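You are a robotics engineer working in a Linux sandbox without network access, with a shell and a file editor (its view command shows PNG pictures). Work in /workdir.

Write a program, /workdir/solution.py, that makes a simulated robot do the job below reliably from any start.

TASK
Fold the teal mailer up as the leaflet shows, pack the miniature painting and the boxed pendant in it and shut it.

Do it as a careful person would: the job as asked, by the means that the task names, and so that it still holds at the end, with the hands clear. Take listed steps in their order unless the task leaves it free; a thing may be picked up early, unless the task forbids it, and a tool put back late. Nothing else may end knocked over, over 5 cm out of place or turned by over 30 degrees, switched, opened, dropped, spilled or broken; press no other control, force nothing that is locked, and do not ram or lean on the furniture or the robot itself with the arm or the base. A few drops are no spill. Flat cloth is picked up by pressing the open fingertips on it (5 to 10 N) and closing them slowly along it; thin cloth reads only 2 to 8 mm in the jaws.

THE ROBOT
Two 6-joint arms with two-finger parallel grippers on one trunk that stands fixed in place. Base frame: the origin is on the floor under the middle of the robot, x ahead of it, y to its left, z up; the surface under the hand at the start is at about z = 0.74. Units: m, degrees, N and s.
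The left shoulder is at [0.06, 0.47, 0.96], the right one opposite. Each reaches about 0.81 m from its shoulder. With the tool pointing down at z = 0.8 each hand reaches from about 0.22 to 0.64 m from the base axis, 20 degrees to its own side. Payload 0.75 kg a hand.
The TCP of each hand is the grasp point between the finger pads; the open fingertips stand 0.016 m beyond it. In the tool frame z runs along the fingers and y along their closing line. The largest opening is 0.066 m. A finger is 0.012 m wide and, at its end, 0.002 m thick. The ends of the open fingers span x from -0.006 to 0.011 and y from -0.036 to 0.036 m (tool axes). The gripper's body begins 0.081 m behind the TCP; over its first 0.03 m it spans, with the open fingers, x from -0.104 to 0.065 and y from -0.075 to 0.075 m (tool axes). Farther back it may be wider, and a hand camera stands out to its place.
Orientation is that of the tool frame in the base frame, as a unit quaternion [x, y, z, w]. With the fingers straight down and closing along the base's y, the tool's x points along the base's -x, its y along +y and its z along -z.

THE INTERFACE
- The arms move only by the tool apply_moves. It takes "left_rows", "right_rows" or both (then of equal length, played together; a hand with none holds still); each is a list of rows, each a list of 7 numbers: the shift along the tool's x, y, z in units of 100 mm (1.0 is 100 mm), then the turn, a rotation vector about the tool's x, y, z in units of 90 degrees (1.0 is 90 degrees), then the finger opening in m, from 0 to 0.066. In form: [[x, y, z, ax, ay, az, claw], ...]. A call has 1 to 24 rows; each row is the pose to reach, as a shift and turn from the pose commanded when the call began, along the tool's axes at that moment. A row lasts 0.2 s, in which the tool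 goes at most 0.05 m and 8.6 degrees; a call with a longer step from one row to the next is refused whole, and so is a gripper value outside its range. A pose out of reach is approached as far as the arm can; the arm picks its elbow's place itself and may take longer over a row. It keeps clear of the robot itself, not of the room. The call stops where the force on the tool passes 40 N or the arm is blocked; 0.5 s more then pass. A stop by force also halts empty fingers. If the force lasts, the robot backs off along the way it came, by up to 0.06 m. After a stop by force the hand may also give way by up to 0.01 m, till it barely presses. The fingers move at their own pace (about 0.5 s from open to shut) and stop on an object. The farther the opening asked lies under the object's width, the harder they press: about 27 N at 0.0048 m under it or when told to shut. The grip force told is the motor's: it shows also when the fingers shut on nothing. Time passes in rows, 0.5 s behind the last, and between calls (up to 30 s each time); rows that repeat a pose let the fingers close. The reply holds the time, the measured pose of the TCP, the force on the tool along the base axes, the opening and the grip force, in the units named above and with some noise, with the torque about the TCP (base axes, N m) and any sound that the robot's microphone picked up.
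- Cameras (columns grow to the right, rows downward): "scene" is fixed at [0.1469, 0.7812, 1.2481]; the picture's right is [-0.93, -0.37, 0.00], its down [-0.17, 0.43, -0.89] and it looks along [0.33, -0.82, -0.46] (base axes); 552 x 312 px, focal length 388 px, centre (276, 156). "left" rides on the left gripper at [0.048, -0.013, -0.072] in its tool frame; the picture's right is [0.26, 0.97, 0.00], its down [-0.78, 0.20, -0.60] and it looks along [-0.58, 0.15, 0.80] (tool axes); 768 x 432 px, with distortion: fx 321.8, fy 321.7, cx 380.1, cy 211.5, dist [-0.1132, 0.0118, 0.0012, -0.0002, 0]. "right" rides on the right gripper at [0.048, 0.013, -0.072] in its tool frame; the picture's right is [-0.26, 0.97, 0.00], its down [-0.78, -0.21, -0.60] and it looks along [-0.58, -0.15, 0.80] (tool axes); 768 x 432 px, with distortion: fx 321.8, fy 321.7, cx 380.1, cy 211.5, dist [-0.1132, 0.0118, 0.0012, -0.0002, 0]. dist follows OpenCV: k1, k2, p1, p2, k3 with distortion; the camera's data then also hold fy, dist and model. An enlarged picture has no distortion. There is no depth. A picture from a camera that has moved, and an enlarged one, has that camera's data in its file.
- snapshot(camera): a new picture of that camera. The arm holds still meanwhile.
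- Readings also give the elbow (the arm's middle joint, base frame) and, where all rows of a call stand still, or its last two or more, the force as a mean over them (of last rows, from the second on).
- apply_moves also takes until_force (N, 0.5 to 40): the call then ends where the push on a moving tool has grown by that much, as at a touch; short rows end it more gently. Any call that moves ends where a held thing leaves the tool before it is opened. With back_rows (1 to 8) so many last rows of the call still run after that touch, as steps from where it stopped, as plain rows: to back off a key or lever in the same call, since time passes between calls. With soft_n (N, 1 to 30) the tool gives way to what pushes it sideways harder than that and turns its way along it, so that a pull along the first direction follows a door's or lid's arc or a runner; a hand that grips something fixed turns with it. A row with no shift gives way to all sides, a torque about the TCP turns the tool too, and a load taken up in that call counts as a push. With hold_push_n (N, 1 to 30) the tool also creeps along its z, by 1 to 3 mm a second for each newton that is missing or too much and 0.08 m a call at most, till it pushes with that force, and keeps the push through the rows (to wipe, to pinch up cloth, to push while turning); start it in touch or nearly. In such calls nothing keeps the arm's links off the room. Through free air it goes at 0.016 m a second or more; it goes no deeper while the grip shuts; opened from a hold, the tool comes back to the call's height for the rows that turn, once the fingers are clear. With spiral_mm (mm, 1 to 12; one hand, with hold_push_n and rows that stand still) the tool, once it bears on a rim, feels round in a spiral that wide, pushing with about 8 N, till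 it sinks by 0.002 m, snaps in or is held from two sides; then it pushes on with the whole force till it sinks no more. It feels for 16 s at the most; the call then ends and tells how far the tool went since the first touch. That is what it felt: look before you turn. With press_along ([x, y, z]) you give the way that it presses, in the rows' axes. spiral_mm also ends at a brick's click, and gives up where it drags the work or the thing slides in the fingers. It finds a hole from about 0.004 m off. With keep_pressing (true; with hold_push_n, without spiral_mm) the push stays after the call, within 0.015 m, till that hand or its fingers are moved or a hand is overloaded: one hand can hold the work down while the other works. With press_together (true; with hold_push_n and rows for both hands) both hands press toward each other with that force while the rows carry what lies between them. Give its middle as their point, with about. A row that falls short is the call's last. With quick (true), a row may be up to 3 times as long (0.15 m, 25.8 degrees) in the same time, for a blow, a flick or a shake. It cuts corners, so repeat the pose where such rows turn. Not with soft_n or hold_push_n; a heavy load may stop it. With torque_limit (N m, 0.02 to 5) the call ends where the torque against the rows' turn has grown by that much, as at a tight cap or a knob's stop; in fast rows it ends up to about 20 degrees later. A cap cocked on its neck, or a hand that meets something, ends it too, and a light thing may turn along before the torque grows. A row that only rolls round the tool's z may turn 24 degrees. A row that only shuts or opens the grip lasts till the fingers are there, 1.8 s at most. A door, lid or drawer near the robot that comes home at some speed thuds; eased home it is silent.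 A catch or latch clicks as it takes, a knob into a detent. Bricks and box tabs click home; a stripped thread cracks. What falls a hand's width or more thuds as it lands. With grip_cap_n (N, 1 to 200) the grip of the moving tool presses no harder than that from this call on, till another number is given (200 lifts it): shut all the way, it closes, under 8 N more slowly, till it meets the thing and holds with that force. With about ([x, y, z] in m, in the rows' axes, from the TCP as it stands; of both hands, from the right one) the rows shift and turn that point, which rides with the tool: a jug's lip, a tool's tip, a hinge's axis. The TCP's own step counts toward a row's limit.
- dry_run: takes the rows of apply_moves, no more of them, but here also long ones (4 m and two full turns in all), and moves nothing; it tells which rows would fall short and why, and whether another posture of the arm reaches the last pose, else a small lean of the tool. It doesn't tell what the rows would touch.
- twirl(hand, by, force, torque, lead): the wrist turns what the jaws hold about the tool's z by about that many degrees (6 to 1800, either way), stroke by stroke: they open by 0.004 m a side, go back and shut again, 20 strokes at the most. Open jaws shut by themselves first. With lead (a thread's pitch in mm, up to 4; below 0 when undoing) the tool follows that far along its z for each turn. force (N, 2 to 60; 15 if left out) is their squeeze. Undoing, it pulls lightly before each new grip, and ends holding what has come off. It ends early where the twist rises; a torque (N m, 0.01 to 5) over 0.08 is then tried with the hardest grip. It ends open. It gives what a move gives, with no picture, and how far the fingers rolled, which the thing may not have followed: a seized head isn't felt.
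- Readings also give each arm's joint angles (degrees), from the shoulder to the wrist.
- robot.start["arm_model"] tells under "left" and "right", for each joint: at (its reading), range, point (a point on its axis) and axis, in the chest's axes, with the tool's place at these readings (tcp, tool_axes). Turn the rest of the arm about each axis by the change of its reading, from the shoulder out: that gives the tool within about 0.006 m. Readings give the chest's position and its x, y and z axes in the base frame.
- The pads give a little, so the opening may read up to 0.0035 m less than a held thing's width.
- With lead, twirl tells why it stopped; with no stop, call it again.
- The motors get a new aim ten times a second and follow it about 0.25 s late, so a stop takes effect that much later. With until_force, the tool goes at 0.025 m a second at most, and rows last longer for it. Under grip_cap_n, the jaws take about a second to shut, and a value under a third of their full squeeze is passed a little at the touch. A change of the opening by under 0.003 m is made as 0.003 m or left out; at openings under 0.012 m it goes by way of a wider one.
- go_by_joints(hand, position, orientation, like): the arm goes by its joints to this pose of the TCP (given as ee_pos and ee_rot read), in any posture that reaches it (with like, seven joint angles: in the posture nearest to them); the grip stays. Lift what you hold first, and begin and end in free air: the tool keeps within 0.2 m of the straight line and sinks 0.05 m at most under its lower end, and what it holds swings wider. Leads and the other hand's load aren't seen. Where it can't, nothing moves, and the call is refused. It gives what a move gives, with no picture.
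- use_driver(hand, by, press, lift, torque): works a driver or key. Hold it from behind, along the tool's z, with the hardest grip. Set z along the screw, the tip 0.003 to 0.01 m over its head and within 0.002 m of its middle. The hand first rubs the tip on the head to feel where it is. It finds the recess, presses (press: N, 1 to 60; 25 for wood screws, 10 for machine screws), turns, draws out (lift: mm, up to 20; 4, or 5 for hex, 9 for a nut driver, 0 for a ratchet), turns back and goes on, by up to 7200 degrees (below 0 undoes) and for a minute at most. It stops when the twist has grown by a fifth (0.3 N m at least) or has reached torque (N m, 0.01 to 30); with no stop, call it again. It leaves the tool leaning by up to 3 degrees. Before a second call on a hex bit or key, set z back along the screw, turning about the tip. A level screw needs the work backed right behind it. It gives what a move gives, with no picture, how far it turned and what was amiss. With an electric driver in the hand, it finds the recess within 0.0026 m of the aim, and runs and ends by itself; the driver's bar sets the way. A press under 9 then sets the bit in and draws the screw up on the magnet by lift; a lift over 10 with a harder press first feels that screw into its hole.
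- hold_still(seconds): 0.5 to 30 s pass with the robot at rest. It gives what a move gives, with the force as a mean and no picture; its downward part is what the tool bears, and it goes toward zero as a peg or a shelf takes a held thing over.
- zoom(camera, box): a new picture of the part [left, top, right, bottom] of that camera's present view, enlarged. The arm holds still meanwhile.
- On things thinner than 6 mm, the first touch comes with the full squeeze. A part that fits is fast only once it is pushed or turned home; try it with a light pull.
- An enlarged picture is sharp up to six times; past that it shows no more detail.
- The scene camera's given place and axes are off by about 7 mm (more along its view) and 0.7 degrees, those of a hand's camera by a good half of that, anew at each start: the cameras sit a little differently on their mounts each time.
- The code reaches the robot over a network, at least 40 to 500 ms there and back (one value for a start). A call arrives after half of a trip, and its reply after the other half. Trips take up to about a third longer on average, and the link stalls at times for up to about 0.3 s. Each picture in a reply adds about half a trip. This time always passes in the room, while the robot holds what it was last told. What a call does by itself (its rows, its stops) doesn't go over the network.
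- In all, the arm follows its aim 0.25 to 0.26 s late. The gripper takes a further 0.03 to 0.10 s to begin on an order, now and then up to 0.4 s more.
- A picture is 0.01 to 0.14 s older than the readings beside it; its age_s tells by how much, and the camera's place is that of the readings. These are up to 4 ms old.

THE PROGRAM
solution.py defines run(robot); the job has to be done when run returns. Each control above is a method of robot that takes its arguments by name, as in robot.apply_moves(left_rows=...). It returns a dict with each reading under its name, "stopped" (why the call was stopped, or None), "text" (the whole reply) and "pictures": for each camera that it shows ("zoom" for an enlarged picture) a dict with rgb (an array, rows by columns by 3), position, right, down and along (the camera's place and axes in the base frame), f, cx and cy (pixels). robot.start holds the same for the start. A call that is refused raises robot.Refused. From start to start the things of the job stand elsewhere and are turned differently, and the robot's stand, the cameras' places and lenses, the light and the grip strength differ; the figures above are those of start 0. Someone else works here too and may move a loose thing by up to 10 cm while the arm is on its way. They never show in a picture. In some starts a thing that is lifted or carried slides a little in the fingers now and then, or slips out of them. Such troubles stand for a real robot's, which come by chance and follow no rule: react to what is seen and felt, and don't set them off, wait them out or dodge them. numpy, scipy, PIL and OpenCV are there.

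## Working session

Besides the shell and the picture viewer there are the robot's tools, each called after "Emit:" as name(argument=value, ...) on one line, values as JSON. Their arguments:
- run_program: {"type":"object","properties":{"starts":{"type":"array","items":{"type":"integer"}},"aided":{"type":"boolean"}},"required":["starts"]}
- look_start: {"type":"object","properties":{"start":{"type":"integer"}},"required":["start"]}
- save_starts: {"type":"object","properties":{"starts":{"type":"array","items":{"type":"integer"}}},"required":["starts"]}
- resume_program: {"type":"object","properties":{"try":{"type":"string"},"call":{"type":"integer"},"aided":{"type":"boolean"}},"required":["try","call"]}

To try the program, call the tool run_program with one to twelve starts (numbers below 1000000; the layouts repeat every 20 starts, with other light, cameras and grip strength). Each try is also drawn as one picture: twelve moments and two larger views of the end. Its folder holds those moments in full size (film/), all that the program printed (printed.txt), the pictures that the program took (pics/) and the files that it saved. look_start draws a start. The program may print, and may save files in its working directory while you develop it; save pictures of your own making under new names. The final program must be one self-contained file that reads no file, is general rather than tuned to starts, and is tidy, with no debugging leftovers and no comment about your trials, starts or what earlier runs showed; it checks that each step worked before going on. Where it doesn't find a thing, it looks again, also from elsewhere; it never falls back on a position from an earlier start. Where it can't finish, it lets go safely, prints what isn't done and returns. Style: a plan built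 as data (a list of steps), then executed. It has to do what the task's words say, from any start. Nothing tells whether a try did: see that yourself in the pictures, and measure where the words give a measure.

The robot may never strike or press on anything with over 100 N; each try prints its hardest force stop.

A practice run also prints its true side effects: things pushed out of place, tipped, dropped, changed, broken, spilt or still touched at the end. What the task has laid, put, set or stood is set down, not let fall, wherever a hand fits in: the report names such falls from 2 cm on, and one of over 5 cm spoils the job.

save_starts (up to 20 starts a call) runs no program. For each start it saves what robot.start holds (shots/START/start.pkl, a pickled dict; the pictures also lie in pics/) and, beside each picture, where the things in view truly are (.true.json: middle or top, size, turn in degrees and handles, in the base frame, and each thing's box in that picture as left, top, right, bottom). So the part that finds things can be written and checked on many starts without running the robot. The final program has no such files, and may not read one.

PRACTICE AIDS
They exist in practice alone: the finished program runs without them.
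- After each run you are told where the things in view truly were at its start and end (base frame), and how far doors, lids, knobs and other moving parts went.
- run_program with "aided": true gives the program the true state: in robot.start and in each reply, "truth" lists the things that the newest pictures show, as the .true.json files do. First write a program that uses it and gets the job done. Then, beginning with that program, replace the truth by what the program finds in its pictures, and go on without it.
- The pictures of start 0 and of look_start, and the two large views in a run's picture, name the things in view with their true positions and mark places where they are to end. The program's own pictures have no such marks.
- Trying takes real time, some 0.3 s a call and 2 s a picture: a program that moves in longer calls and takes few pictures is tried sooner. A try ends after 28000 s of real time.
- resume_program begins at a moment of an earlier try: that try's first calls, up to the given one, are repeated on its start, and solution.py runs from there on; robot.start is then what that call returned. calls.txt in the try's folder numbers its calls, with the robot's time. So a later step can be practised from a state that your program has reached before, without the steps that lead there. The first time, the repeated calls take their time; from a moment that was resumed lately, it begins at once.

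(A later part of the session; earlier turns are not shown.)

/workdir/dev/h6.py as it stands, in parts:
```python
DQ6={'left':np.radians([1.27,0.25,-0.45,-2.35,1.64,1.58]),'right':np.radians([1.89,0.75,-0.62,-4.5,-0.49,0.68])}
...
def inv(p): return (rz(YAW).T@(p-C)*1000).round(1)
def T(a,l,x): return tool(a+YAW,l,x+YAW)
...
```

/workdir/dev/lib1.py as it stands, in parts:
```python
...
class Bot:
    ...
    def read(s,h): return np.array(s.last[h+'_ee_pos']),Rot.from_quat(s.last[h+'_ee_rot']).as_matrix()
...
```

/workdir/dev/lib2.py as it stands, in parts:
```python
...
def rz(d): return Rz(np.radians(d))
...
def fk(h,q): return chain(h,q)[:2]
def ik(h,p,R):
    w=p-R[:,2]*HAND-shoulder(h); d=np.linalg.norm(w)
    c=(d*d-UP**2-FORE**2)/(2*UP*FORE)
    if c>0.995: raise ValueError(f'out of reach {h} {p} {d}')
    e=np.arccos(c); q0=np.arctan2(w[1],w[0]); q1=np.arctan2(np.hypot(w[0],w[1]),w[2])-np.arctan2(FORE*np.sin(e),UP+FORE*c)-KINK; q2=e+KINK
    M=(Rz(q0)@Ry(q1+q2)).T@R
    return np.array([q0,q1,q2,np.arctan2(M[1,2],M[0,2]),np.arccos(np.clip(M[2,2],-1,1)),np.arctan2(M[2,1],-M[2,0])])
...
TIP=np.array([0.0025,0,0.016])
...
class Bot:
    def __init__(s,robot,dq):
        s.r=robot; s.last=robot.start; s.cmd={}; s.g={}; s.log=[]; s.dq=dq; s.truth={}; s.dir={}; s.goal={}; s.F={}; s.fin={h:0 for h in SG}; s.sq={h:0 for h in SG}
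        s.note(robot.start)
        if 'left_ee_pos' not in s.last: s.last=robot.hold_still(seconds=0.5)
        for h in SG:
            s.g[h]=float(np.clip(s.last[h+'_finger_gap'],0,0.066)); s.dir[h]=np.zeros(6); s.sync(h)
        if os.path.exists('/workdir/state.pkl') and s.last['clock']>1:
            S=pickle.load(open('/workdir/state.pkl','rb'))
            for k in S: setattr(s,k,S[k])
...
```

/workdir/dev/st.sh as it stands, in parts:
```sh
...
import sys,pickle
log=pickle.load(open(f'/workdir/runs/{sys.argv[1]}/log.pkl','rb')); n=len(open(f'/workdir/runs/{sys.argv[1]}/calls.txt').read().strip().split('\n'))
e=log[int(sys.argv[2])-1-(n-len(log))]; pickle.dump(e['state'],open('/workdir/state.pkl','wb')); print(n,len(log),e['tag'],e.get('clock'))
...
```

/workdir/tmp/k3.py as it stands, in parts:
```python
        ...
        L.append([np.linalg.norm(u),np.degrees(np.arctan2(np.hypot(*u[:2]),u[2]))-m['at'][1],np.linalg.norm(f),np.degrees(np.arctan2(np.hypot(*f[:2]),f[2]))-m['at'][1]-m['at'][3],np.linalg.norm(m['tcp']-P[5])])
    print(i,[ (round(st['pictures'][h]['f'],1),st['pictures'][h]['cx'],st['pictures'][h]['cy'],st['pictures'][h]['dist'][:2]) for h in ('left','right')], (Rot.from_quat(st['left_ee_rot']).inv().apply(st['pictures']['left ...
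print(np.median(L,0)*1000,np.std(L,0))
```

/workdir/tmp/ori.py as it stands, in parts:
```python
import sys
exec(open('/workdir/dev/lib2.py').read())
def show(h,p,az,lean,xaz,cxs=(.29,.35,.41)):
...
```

Emit:
run_program(starts=[6], aided=true)

```text
start 6: the program ran to its end; ended at 22 s after 15 calls; force stops 0; side effects: mailer is still touched; picture: runs/027_start6/film.png
truly, at the start (base frame, m): teal mailer middle [0.35, -0.008, 0.741], turned -108.0 degrees; miniature painting middle [0.365, 0.304, 0.748], turned -84.0 degrees; teal mailer inside top [0.354, -0.009, 0.743], turned -108.0 degrees; boxed pendant middle [0.338, -0.267, 0.749], turned -91.0 degrees; teal mailer right wall top middle [0.303, -0.152, 0.741], turned to -0.0 degrees (shut 90.0, open 0.0); teal mailer right outer wall middle [0.314, -0.12, 0.741], turned to -0.0 degrees (shut 90.0, open 0.0); teal mailer right inner wall middle [0.293, -0.182, 0.741], turned to -0.0 degrees (shut 90.0, open 0.0); teal mailer right back ear middle [0.392, -0.135, 0.741], turned to 0.0 degrees (shut 90.0, open 0.0); teal mailer right front ear middle [0.241, -0.085, 0.741], turned to -0.0 degrees (shut 90.0, open 0.0); teal mailer right lid wing middle [0.472, -0.152, 0.741], turned to 0.0 degrees (shut 90.0, open 0.0); teal mailer back wall middle [0.428, -0.034, 0.741], turned to -0.0 degrees (shut 90.0, open 0.0); teal mailer left front ear middle [0.308, 0.119, 0.741], turned to -0.0 degrees (shut 90.0, open 0.0); teal mailer front wall middle [0.274, 0.017, 0.741], turned to 0.0 degrees (shut 90.0, open 0.0); teal mailer left wall top middle [0.398, 0.135, 0.741], turned to -0.0 degrees (shut 90.0, open 0.0); teal mailer left inner wall middle [0.408, 0.165, 0.741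], turned to -0.0 degrees (shut 90.0, open 0.0); teal mailer left outer wall middle [0.387, 0.104, 0.741], turned to -0.0 degrees (shut 90.0, open 0.0)
truly, at the end (base frame, m): teal mailer middle [0.355, -0.012, 0.741], turned -105.0 degrees; miniature painting middle [0.365, 0.304, 0.748], turned -84.0 degrees; teal mailer inside top [0.359, -0.013, 0.743], turned -105.0 degrees; boxed pendant middle [0.338, -0.267, 0.749], turned -91.0 degrees; teal mailer back wall middle [0.433, -0.033, 0.742], turned to 0.2 degrees (shut 90.0, open 0.0); teal mailer left back ear middle [0.459, 0.071, 0.742], turned to 0.1 degrees (shut 90.0, open 0.0); teal mailer right outer wall middle [0.324, -0.126, 0.742], turned to 0.9 degrees (shut 90.0, open 0.0); teal mailer left outer wall middle [0.385, 0.102, 0.742], turned to 0.1 degrees (shut 90.0, open 0.0); teal mailer front wall middle [0.277, 0.009, 0.743], turned to 2.4 degrees (shut 90.0, open 0.0); teal mailer right front ear middle [0.25, -0.095, 0.743], turned to 0.0 degrees (shut 90.0, open 0.0); teal mailer right wall top middle [0.316, -0.157, 0.742], turned to -0.2 degrees (shut 90.0, open 0.0); teal mailer left wall top middle [0.394, 0.134, 0.742], turned to -0.0 degrees (shut 90.0, open 0.0); teal mailer right back ear middle [0.404, -0.136, 0.742], turned to 0.0 degrees (shut 90.0, open 0.0); teal mailer lid middle [0.51, -0.053, 0.742], turned to -0.2 degrees (shut 90.0, open 0.0); teal mailer left lid wing middle [0.535, 0.042, 0.742], turned to 0.0 degrees (shut 90.0, open 0.0); teal mailer right inner wall middle [0.307, -0.188, 0.743], turned to -0.1 degrees (shut 90.0, open 0.0)
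truly, parts that move: teal mailer right wall top turns from 90 (shut) to 0 (open) degrees: -0 at the start, -0.2 to -0 on the way, -0.2 at the end; teal mailer right outer wall turns from 90 (shut) to 0 (open) degrees: -0 at the start, -0 to 0.9 on the way, 0.9 at the end; teal mailer right inner wall turns from 90 (shut) to 0 (open) degrees: -0 at the start, -0.1 to -0 on the way, -0.1 at the end; teal mailer right back ear turns from 90 (shut) to 0 (open) degrees: 0 at the start, 0 to 0 on the way, 0 at the end; teal mailer right front ear turns from 90 (shut) to 0 (open) degrees: -0 at the start, -0 to -0 on the way, 0 at the end; teal mailer right lid wing turns from 90 (shut) to 0 (open) degrees: 0 at the start, 0 to 0 on the way, -0 at the end; teal mailer back wall turns from 90 (shut) to 0 (open) degrees: -0 at the start, -0 to 0.3 on the way, 0.2 at the end; teal mailer left front ear turns from 90 (shut) to 0 (open) degrees: -0 at the start, -0 to -0 on the way, 0 at the end
hold aim [-35.  40.   3.] tip [-33.6  42.    4.1] g 0.0 24 rot [ 0.3 -0.2 -0.1] F [ -5. -12.  24.] [-3.  1.  2.] [0.351, -0.009, 0.741] y-108.0 t0 
a-0.0 z-0.2 ov3.2 y-109.9 f-20 |a1.5 z1.7 ov2.8 y-102.9 f-16 |a9.2 z9.9 ov2.5 y-101.8 f-15 |a16.9 z18.0 ov2.1 y-99.9 f-15 |a2.4 z29.2 ov-23.7 y-36.3 f1 |
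```

```bash
cd /workdir; cat > tmp/sl.py <<'E'
import pickle,sys
exec(open('/workdir/dev/lib2.py').read()); exec(open('/workdir/dev/h6.py').read())
log=pickle.load(open(f'/workdir/runs/{sys.argv[1]}/log.pkl','rb')); h='right'
for i,e in enumerate(log[int(sys.argv[2]):int(sys.argv[3])]):
    if h+'_ee_pos' not in e: continue
    S=e['state']; T_={t['name'].replace('teal mailer ',''):t for t in e['truth']}
    q=ik(h,np.array(e[h+'_ee_pos']),Rot.from_quat(e[h+'_ee_rot']).as_matrix()); p,R=fk(h,q+DQ6[h]); t=p+R@(TIP+[0,S['fin'][h]*.033,0])
    ql=ik('left',np.array(e['left_ee_pos']),Rot.from_quat(e['left_ee_rot']).as_matrix()); pl,Rl=fk('left',ql+DQ6['left'])
    w=T_.get('front wall',{})
    print(inv(t),'F',(rz(YAW).T@e[h+'_force']).round(0),'hold',inv(pl+Rl@TIP),'F',(rz(YAW).T@e['left_force']).round(0),'a',w.get('now'),w.get('centre'),T_['teal mailer'].get('yaw'),T_['teal mailer'].get('tilt'), np.degrees(S['cmd'][h]-q).round(1)[:3])
E
python3 tmp/sl.py 026_start6 6 28; echo; python3 tmp/sl.py 027_start6 7 20
```

```text
[  47.5 -115.5    7.1] F [-1. -0.  3.] hold [-18.6  15.9   2.3] F [-4. -4. 22.] a 0.0 [0.274, 0.017, 0.741] -108.0 0 [-0.   0.5  0. ]
[  51.2 -114.4    0.4] F [ 7. -1.  6.] hold [-18.7  16.    2.3] F [-3. -3. 23.] a 0.0 [0.274, 0.017, 0.741] -108.0 0 [ 0.2  0.5 -0.2]
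[  50.6 -110.6    0.2] F [12. -8.  6.] hold [-18.5  16.1   2.2] F [-6. -5. 24.] a 0.0 [0.274, 0.017, 0.741] -108.0 0 [-2.2  0.3 -0.4]
[  50.8 -110.4    0.3] F [-1. -6. -6.] hold [-18.4  16.1   2.2] F [-6. -5. 24.] a 0.1 [0.274, 0.017, 0.742] -108.0 0 [-2.2 -1.5 -0.3]
[  51.1 -110.1    3.2] F [-3. -6. -7.] hold [-18.4  16.2   2.2] F [-6. -5. 24.] a 2.8 [0.274, 0.017, 0.743] -108.0 0 [-2.2 -1.7 -0.4]
[  51.1 -110.1    4. ] F [-3. -6. -7.] hold [-18.4  16.3   2.2] F [-6. -5. 25.] a 3.6 [0.274, 0.016, 0.743] -108.0 0 [-2.2 -1.6 -0.4]
[  51.1 -110.1    4.5] F [-3. -6. -8.] hold [-18.4  16.3   2.3] F [-6. -4. 24.] a 4.1 [0.274, 0.016, 0.744] -108.0 0 [-2.2 -1.8 -0.4]
[  51.3 -109.7    5.6] F [-3. -7. -7.] hold [-18.3  16.5   2.3] F [-5. -5. 24.] a 5.3 [0.274, 0.016, 0.744] -108.0 0 [-2.1 -2.  -0.3]
[  51.4 -109.8    7.3] F [-4. -5. -9.] hold [-18.4  16.6   2.3] F [-6. -4. 24.] a 7.0 [0.274, 0.016, 0.745] -108.0 0 [-2.1 -2.  -0.3]
[  51.3 -109.4    8.7] F [-2. -6. -8.] hold [-18.3  16.6   2.3] F [-4. -2. 24.] a 8.3 [0.275, 0.016, 0.746] -108.0 0 [-2.1 -2.2 -0.1]
[  51.2 -105.7   12.4] F [-2. -2. -6.] hold [-18.3  16.7   2.3] F [-5. -4. 24.] a -0.0 [0.274, 0.016, 0.741] -108.0 0 [-1.7 -1.9 -0.2]
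[  49.3 -110.4   23.4] F [-7.  1. -5.] hold [-18.4  16.7   2.2] F [ -6. -12.  25.] a 0.0 [0.274, 0.016, 0.741] -108.0 0 [ 0.6 -1.7  0.1]
[  54.6 -111.7   18.9] F [-8.  1. -2.] hold [-18.3  16.7   2.2] F [ -6. -12.  25.] a 0.0 [0.274, 0.016, 0.741] -108.0 0 [ 0.6 -1.1  0.1]
[  56.3 -112.7    1.2] F [ 6. -0.  3.] hold [-18.3  16.7   2.2] F [ -6. -12.  25.] a 0.0 [0.274, 0.016, 0.741] -108.0 0 [ 0.5 -0.   0.2]
[  53.1 -113.4    0.3] F [ 9. -1.  7.] hold [-18.4  16.8   2.2] F [ -7. -10.  26.] a 0.0 [0.274, 0.016, 0.741] -108.0 0 [0.2 0.4 0.7]
[  50.4 -109.4    0.1] F [ 16. -12.   6.] hold [-18.1  17.    2.1] F [-6.  2. 25.] a 0.0 [0.274, 0.016, 0.741] -108.0 0 [-4.3 -0.   0.5]
[  50.5 -109.2    0.2] F [  6. -12.  -4.] hold [-18.1  17.    2.2] F [-5.  3. 25.] a 0.1 [0.274, 0.016, 0.742] -108.0 0 [-4.2 -1.8  0.6]
[  50.7 -108.9    1.6] F [ -5. -10.  -8.] hold [-18.   17.1   2.3] F [-5.  4. 23.] a 1.5 [0.275, 0.016, 0.742] -108.0 0 [-4.2 -2.4  0.8]
[  50.  -109.     3.3] F [-6. -9. -8.] hold [-18.   17.1   2.3] F [-4.  2. 23.] a 3.1 [0.275, 0.016, 0.743] -108.0 0 [-4.2 -2.4  0.9]
[  50.  -108.8    4.2] F [ -4. -10.  -7.] hold [-18.2  17.2   2.2] F [-4.  2. 25.] a 3.9 [0.275, 0.015, 0.743] -108.0 0 [-4.2 -2.2  0.7]
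[  50.1 -108.9    4.9] F [-4. -9. -7.] hold [-18.2  17.2   2.2] F [-5.  1. 25.] a 4.4 [0.275, 0.015, 0.744] -108.0 0 [-4.2 -2.3  0.7]
[  50.  -108.4    7.7] F [-3. -9. -7.] hold [-18.2  17.2   2.3] F [-5.  2. 24.] a 7.0 [0.275, 0.015, 0.745] -108.0 0 [-4.2 -2.3  0.7]

[  48.9 -113.4    0.5] F [-2. -0.  3.] hold [-33.6  42.1   4.1] F [ -4. -10.  23.] a -0.0 [0.274, 0.017, 0.742] -108.0 0 [0.3 0.3 0.1]
[  49.6 -110.4    0.2] F [ 5. -8.  6.] hold [-33.6  42.2   4. ] F [-7. -9. 24.] a -0.0 [0.274, 0.017, 0.742] -108.0 0 [-2.   0.2 -0.4]
[  49.4 -110.2   -0. ] F [  7. -12.  18.] hold [-33.4  42.5   3.9] F [ 1. 14. 24.] a -0.0 [0.274, 0.017, 0.742] -108.0 0 [-4.   1.3  0. ]
[  49.2 -109.9   -0.2] F [  8. -20.  12.] hold [-33.4  42.9   3.9] F [-1. 16. 23.] a -0.0 [0.274, 0.017, 0.742] -108.0 0 [-6.6  0.4 -0. ]
[  54.  -102.9    1.7] F [  1. -16.  -8.] hold [-33.6  43.2   4.2] F [-0. 15. 21.] a 1.5 [0.277, 0.01, 0.742] -106.0 0 [-6.  -2.6 -0.3]
[  53.3 -101.8    9.9] F [ -3. -15.  -8.] hold [-33.6  43.2   4.1] F [-1. 15. 22.] a 9.2 [0.278, 0.01, 0.746] -105.0 0 [-5.9 -2.4 -0.4]
[ 52.8 -99.9  18. ] F [ -1. -15.  -7.] hold [-33.7  43.1   4.1] F [-1. 15. 22.] a 16.9 [0.279, 0.01, 0.75] -105.0 0 [-6.  -2.2 -0.5]
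[ 55.5 -36.3  29.2] F [-2.  1. -6.] hold [-33.5  42.6   4.5] F [-9. -4. 24.] a 2.4 [0.277, 0.009, 0.743] -105.0 0 [ 0.9 -1.8 -0.2]
```

```bash
cd /workdir; ls; ls dev tmp runs | head -150
```

```text
dev
pics
runs
shots
solution.py
start0
tmp
dev:
e1.py
e10.py
e11.py
e12.py
e13.py
e14.py
e15.py
e16.py
e17.py
e18.py
e19.py
e2.py
e20.py
e21.py
e22.py
e3.py
e4.py
e5.py
e6.py
e7.py
e8.py
e9.py
h6.py
lib0.py
lib1.py
lib2.py
loc.py
sim.py
st.sh
vis.py

runs:
002_start10
003_start6
004_start6
005_start6
006_start6
007_start6
008_start6
009_start6
010_start6
011_start6
012_start6
013_start6
014_start6
015_start6
016_start6
017_start6
018_start6
019_start6
020_start6
021_start6
022_start6
023_start6
024_start6
025_start6
026_start6
027_start6

tmp:
a.png
b.png
fits.pkl
fits2.pkl
id_left.pkl
k1.py
k2.py
k3.py
lag.py
lag2.py
lag3.py
lay.py
loc
m_scene0.png
m_scene1.png
mont.py
mont2.py
ori.py
r1.py
r2.py
r3.py
s.png
sl.py
st.py
st2.py
st3.py
top.py
```

```bash
cd /workdir; cat dev/lib2.py; cat dev/h6.py; cat dev/e22.py
```

```text
import numpy as np, time, pickle, os, sys
from scipy.spatial.transform import Rotation as Rot
np.set_printoptions(suppress=True, precision=4, linewidth=200)
def rv(ax,d):
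    ax=np.array(ax,float); return Rot.from_rotvec(ax/np.linalg.norm(ax)*np.radians(d)).as_matrix()
def Rz(a): c,s=np.cos(a),np.sin(a); return np.array([[c,-s,0],[s,c,0],[0,0,1.]])
def Ry(a): c,s=np.cos(a),np.sin(a); return np.array([[c,0,s],[0,1.,0],[-s,0,c]])
def rz(d): return Rz(np.radians(d))
DOWN=np.array([[-1,0,0],[0,1,0],[0,0,-1.]])
SG={'left':-1,'right':1}
UP,FORE,HAND,KINK=0.30585,0.3,0.19973,np.radians(11.226)
def shoulder(h): return np.array([0.06,-0.47*SG[h],0.96])
def chain(h,q):
    s=shoulder(h); A=Rz(q[0]); e=s+A@Ry(q[1]+KINK)[:,2]*UP; B=A@Ry(q[1]+q[2]); w=e+B[:,2]*FORE
    C=B@Rz(q[3]); R=C@Ry(q[4])@Rz(q[5])
    return w+R[:,2]*HAND,R,np.array([s,s,e,w,w,w]),np.array([A[:,2],A[:,1],A[:,1],B[:,2],C[:,1],R[:,2]])
def fk(h,q): return chain(h,q)[:2]
def ik(h,p,R):
    w=p-R[:,2]*HAND-shoulder(h); d=np.linalg.norm(w)
    c=(d*d-UP**2-FORE**2)/(2*UP*FORE)
    if c>0.995: raise ValueError(f'out of reach {h} {p} {d}')
    e=np.arccos(c); q0=np.arctan2(w[1],w[0]); q1=np.arctan2(np.hypot(w[0],w[1]),w[2])-np.arctan2(FORE*np.sin(e),UP+FORE*c)-KINK; q2=e+KINK
    M=(Rz(q0)@Ry(q1+q2)).T@R
    return np.array([q0,q1,q2,np.arctan2(M[1,2],M[0,2]),np.arccos(np.clip(M[2,2],-1,1)),np.arctan2(M[2,1],-M[2,0])])
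def tool(lean_az,lean,xaz):
    """tool whose body leans by `lean` deg toward azimuth lean_az; upright its +x points to azimuth xaz"""
    a=np.radians(lean_az); return rv([-np.sin(a),np.cos(a),0],lean)@rz(xaz+180)@DOWN
TIP=np.array([0.0025,0,0.016])
KP=np.array([70,280,350,50,100,20.])
def lag(q,d):
    g=np.sin(q[1]+KINK)*0.7+np.sin(q[1]+q[2])*0.3
    hi=np.array([.2,np.interp(g,[.4,.65,.8,.9],[.45,.3,.12,-.25]),np.interp(g,[.4,.65,.85],[.4,.5,1.]),.25,.25,.3])
    lo=np.array([-.2,np.interp(g,[.37,.62,.71,.85],[-.52,-1.05,-1.4,-2.]),np.interp(g,[.4,.65,.8,.9],[-.5,-.35,-.15,.15]),-.25,-.3,-.3])
    return np.radians((hi+lo)/2+(hi-lo)/2*d)
class Bot:
    def __init__(s,robot,dq):
        s.r=robot; s.last=robot.start; s.cmd={}; s.g={}; s.log=[]; s.dq=dq; s.truth={}; s.dir={}; s.goal={}; s.F={}; s.fin={h:0 for h in SG}; s.sq={h:0 for h in SG}
        s.note(robot.start)
        if 'left_ee_pos' not in s.last: s.last=robot.hold_still(seconds=0.5)
        for h in SG:
            s.g[h]=float(np.clip(s.last[h+'_finger_gap'],0,0.066)); s.dir[h]=np.zeros(6); s.sync(h)
        if os.path.exists('/workdir/state.pkl') and s.last['clock']>1:
            S=pickle.load(open('/workdir/state.pkl','rb'))
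            for k in S: setattr(s,k,S[k])
    def q(s,h): return ik(h,np.array(s.last[h+'_ee_pos']),Rot.from_quat(s.last[h+'_ee_rot']).as_matrix())
    def sync(s,h,F=None):
        q=s.q(h); s.F[h]=np.zeros(3) if F is None else np.array(F,float); s.goal[h]=fk(h,q+s.dq[h]); s.cmd[h]=q+lag(q,s.dir[h])+s.give(h,q,s.F[h])
    def off(s,h): return TIP+[0,s.fin[h]*s.g[h]/2,0]
    def give(s,h,q,F):
        p,R,o,a=chain(h,q); return np.cross(a,p+R@s.off(h)-o)@F/KP
    def tip(s,h):
        p,R=fk(h,s.q(h)+s.dq[h]); return p+R@s.off(h)
    def aim(s,h):
        p,R=s.goal[h]; return p+R@s.off(h),R
    def keep(s,r,tag=''):
        if 'left_ee_pos' in r: s.last=r
        d={k:v for k,v in r.items() if k not in('pictures',)}
        d['tag']=tag; d['state']=pickle.loads(pickle.dumps({k:getattr(s,k) for k in('cmd','g','dir','goal','F','fin','dq','sq')})); s.log.append(d); pickle.dump(s.log,open('log.pkl','wb')); s.note(r); return r
    def path(s,h,way,v=0.03,w=6,hold=0):
        (p0,R0),g0,F0=s.aim(h),s.g[h],s.F[h]; out=[]
        for wp in way:
            p,R,g,F=(list(wp)+[None]*3)[:4]
            p=p0 if p is None else np.array(p,float); R=R0 if R is None else R; g=g0 if g is None else g; F=np.zeros(3) if F is None else np.array(F,float)
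            d=Rot.from_matrix(R0.T@R).as_rotvec()
            n=max(1,int(np.ceil(max(np.linalg.norm(p-p0)/v,np.degrees(np.linalg.norm(d))/w,np.linalg.norm((F-F0)*[1,1,.25])/1.3))))
            out+=[(p0+(p-p0)*k/n,R0@Rot.from_rotvec(d*k/n).as_matrix(),g,F0+(F-F0)*k/n) for k in range(1,n+1)]
            p0,R0,g0,F0=p,R,g,F
        return out+[out[-1]]*hold
    def play(s,paths,free=True,**kw):
        n=max(len(p) for p in paths.values()); pts={}
        for h,P in paths.items():
            pts[h]=[]; q0=ik(h,*s.goal[h])-s.dq[h]; d=s.dir[h]
            for p,R,g,F in P+[P[-1]]*(n-len(P)):
                goal=(p-R@(TIP+[0,s.fin[h]*g/2,0]),R); q=ik(h,*goal)-s.dq[h]; d=np.clip(d+np.degrees(q-q0)/0.15,-1,1); q0=q
                pts[h].append((q+lag(q,d)+s.give(h,q,F),g,d,goal,F))
        for i in range(0,n,24):
            a={}
            for h in pts:
                c,A=fk(h,s.cmd[h]); a[h+'_rows']=[]
                for e in pts[h][i:i+24]:
                    p,R=fk(h,e[0]); a[h+'_rows'].append([float(x) for x in (*(A.T@(p-c)*10),*(Rot.from_matrix(A.T@R).as_rotvec()/(np.pi/2)),max(0,e[1]-s.sq[h]))])
            r=s.r.apply_moves(**a,**kw); s.last=r
            for h in pts: s.cmd[h],s.g[h],s.dir[h],s.goal[h],s.F[h]=pts[h][i:i+24][-1]
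            extra=[x for x in r['text'].split('\n') if x and not x.startswith(('left_','right_','chest','clock','stops so far')) and 'joints allow' not in x]
            if extra: print('NOTE',extra)
            bad=r['stopped'] or 'out of reach' in r['text']
            if bad:
                for h in SG:
                    if h in pts or f'({h} hand)' in str(r['stopped']): s.sync(h); s.cmd[h]=s.q(h)
            s.keep(r,'go '+' '.join(pts))
            if bad: raise SystemExit('stopped')
        return r
    def learn(s,h,gain=0.7):
        q=s.q(h); s.cmd[h]=s.cmd[h]+gain*(q+lag(q,s.dir[h])-s.cmd[h])
    def go(s,h,p=None,R=None,g=None,F=None,v=0.03,w=6,hold=0,**kw): return s.play({h:s.path(h,[(p,R,g,F)],v,w,hold)},**kw)
    def swing(s,h,p=None,R=None,g=None,v=0.035,w=7):
        p0,R0=s.aim(h); p=p0 if p is None else p; R=R0 if R is None else R; g=s.g[h] if g is None else g
        qa,qb=ik(h,*s.goal[h]),ik(h,p-R@s.off(h),R)
        return s.path(h,[(p0+(p-p0)*t,fk(h,qa+(qb-qa)*t)[1],g) for t in np.linspace(0,1,2+int(max(np.degrees(np.abs(qb-qa)[[0,3,4,5]]).max()/(w-1),np.linalg.norm(p-p0)/v*1.1)))[1:]],v,w)
    def free(s,h,*a,**k):
        r=s.play({h:s.swing(h,*a,**k)}); s.learn(h); return r
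    def via(s,h,way,v=0.03,w=6,hold=0,**kw): return s.play({h:s.path(h,way,v,w,hold)},**kw)
    def look(s,cam='scene',box=None):
        return s.keep(s.r.zoom(camera=cam,box=box) if box else s.r.snapshot(camera=cam),'pic')
    def note(s,r):
        s.truth={t['name'].replace('teal mailer ',''):t for t in r.get('truth',[])}
    def angles(s):
        T=s.truth; m=T.get('teal mailer',{})
        return f"{m.get('centre')} y{m.get('yaw')} t{m.get('tilt')} "+' '.join(f"{''.join(w[0] for w in n.split())}={t['now']:.0f}" for n,t in sorted(T.items()) if 'now' in t and abs(t['now'])>1.5)
DQ6={'left':np.radians([1.27,0.25,-0.45,-2.35,1.64,1.58]),'right':np.radians([1.89,0.75,-0.62,-4.5,-0.49,0.68])}
C=np.array([0.35,-0.008,0.74]); YAW=-108.0
def M(x,y,z): return C+rz(YAW)@np.array([x,y,z])/1000
def V(*v): return rz(YAW)@np.array(v,float)
def inv(p): return (rz(YAW).T@(p-C)*1000).round(1)
def T(a,l,x): return tool(a+YAW,l,x+YAW)
def cs(a): return np.cos(np.radians(a)),np.sin(np.radians(a))
def rep(b,h,tag=''):
    print(tag,'aim',inv(b.aim(h)[0]),'tip',inv(b.tip(h)),'g',round(b.last[h+'_finger_gap']*1000,1),round(b.last[h+'_grasp_force']),'rot',(rz(YAW).T@np.degrees(Rot.from_matrix(fk(h,b.q(h)+b.dq[h])[1]@b.goal[h][1].T).as_rotvec())).round(1),'F',(rz(YAW).T@b.last.get(h+'_mean force',b.last[h+'_force'])).round(0),(rz(YAW).T@b.last[('left' if h=='right' else 'right')+'_force']).round(0),b.angles())
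def chk(b,t,d=0):
    if __name__=='sol':
        b.r.report(t)
        if d: b.r.draw(t)
X=[1,0,0]; Y=[0,1,0]; Z=[0,0,1]
def about(p,o,ax,a): return rv(ax,a)@(np.array(p,float)-o)+o
def frame(z,y):
    """tool with fingers along z and closing line along y (mailer axes)"""
    z=np.array(z,float); z/=np.linalg.norm(z); y=np.array(y,float); y-=z*(y@z); y/=np.linalg.norm(y)
    return rz(YAW)@np.c_[np.cross(y,z),y,z]
def ang(b,n): return b.truth[n]['now']
def upd(b):
    global C,YAW
    m=b.truth['teal mailer']; C=np.array([*m['centre'][:2],0.74]); YAW=m['yaw']
def setp(x,y,yaw):
    global C,YAW
    C=np.array([x,y,0.74]); YAW=yaw
def settle(b,h,tol=0.0012,n=3):
    for i in range(n):
        qg=ik(h,*b.goal[h])-b.dq[h]; q=b.q(h); e=qg-q; p,R,o,a=chain(h,q)
        if np.linalg.norm(b.aim(h)[0]-b.tip(h))<tol and np.abs(e).max()<np.radians(.6): break
        d=np.where(np.abs(e)>np.radians(.05),np.sign(e),b.dir[h]); c0,A=fk(h,b.cmd[h]); new=b.cmd[h]+e+0.5*(lag(q,d)-lag(q,b.dir[h])); p,R=fk(h,new)
        row=[float(x) for x in (*(A.T@(p-c0)*10),*(Rot.from_matrix(A.T@R).as_rotvec()/(np.pi/2)),b.g[h])]
        r=b.r.apply_moves(**{h+'_rows':[row]}); b.dir[h]=(d+b.dir[h])/2; b.cmd[h]=qg+lag(q,b.dir[h]); b.keep(r,'settle')
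        print('   settle',np.degrees(e).round(2),'->',np.degrees(qg-b.q(h)).round(2),((b.aim(h)[0]-b.tip(h))*1000).round(1))
def hold(b,h,P,R,F=20):
    b.fin[h]=0; b.free(h,M(P[0],P[1],90),R,g=0.0); b.free(h,M(P[0],P[1],14)); b.go(h,M(P[0],P[1],3),v=0.005); b.go(h,F=[0,0,-F],hold=1); rep(b,h,'hold'); chk(b,'hold')
def catch(b,h,E,n,R,F,clear=5,pu=None):
    n=np.array(n,float); E=np.array(E,float); pu=n if pu is None else np.array(pu,float); b.fin[h]=int(np.sign(R[:,1]@V(*n)))
    b.free(h,M(*(E+clear*n+[0,0,40])),R,g=.066); b.free(h,M(*(E+clear*n+[0,0,7]))); rep(b,h,'above')
    b.go(h,M(*(E+clear*n))+[0,0,(b.aim(h)[0]-b.tip(h))[2]-.0005],v=.004); rep(b,h,'down')
    z=b.aim(h)[0][2]; b.go(h,np.r_[M(*E)[:2],z],F=V(*(-F*pu))); rep(b,h,'caught'); chk(b,'edge',1)
def other(h): return 'left' if h=='right' else 'right'
def duo(b,h,way,N=20,share=.7,**k):
    P=b.path(h,way,**k); o=other(h); p,R=b.aim(o)
    return b.play({h:P,o:[(p,R,b.g[o],np.array([-share*e[3][0],-share*e[3][1],-N])) for e in P]})
def run(robot):
    b=Bot(robot,DQ6); h='right'; H=np.array([0,-51.4,1.5]); ax=[-1,0,0]
    b.free('right',M(150,-60,170),T(0,0,0))
    hold(b,'left',(-35,40),T(150,30,330))
    pu=np.array([.22,-.975,0]); n=np.array([0,-1.,0]); F=17
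    E=np.array([50,-110.3,0]); R=T(270,4.5,0); b.fin[h]=int(np.sign(R[:,1]@V(*n)))
    b.free(h,M(*(E+4*n+[0,0,20])),R,g=.066)
    b.free(h,M(*(E+4*n+[0,0,5]))); b.go(h,M(*(E+4*n+[0,0,-1])),v=.003)
    duo(b,h,[(M(*(E+[0,0,-1])),None,None,V(*(-5*pu)))])
    duo(b,h,[(None,None,None,V(*(-10*pu))+[0,0,-12])])
    duo(b,h,[(None,None,None,V(*(-F*pu))+[0,0,-6])])
    def pr():
        a=ang(b,'front wall'); t=inv(b.tip(h)); return a,f"a{a:.1f} z{t[2]:.1f} ov{1.5+1.5*cs(a)[0]+59*cs(a)[1]-t[2]:.1f} y{t[1]:.1f} f{(rz(YAW).T@b.last[h+'_force'])[1]:.0f} |"
    s=pr()[1]; top=0
    def P(a): return M(*about(E+[0,0,-1],H,ax,a)),None,None,V(*(-np.interp(a,[0,25,50],[F,F,10])*pu))
    for a in range(7,50,7):
        duo(b,h,[P(a)],v=.004); a,t=pr(); s+=t
        if a<top-1: print(s); return
        top=a
    print(s); chk(b,'lift',1)
    duo(b,h,[(M(50,-118,14),)],v=.004); print('set',b.angles()); upd(b)
    R=T(0,0,0); b.free(h,M(68,-118,14),R)
    def Q(a): return M(*about([68,-51.4-np.interp(a,[60,100],[50,42]),0],H,ax,a)),None,np.interp(a,[80,100],[.066,.03])
    b.via(h,[(M(68,-103,14),),(M(68,-95,22),),(M(68,-85,31),)],v=.005); print('in',b.angles()); prev=50
    for top,dwell in((80,0),(100,0),(120,0),(140,0),(140,10),(155,0),(170,0)):
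        b.via(h,[Q(a) for a in np.linspace(prev,top,2+int((top-prev)/10))[1:]],v=.008); rep(b,h,top); a=ang(b,'front wall')
        if dwell: b.keep(robot.hold_still(seconds=dwell))
        prev=max(35,top*.35)
        b.via(h,[Q(a) for a in np.linspace(top,prev,2+int((top-prev)/10))[1:]],v=.01); s=b.angles(); t=b.aim(h)[0]
        b.go(h,t+V(0,-.012,0),v=.012); print('back',s,'->',ang(b,'front wall')); chk(b,top,top==160)
    b.look(h); b.look()
```

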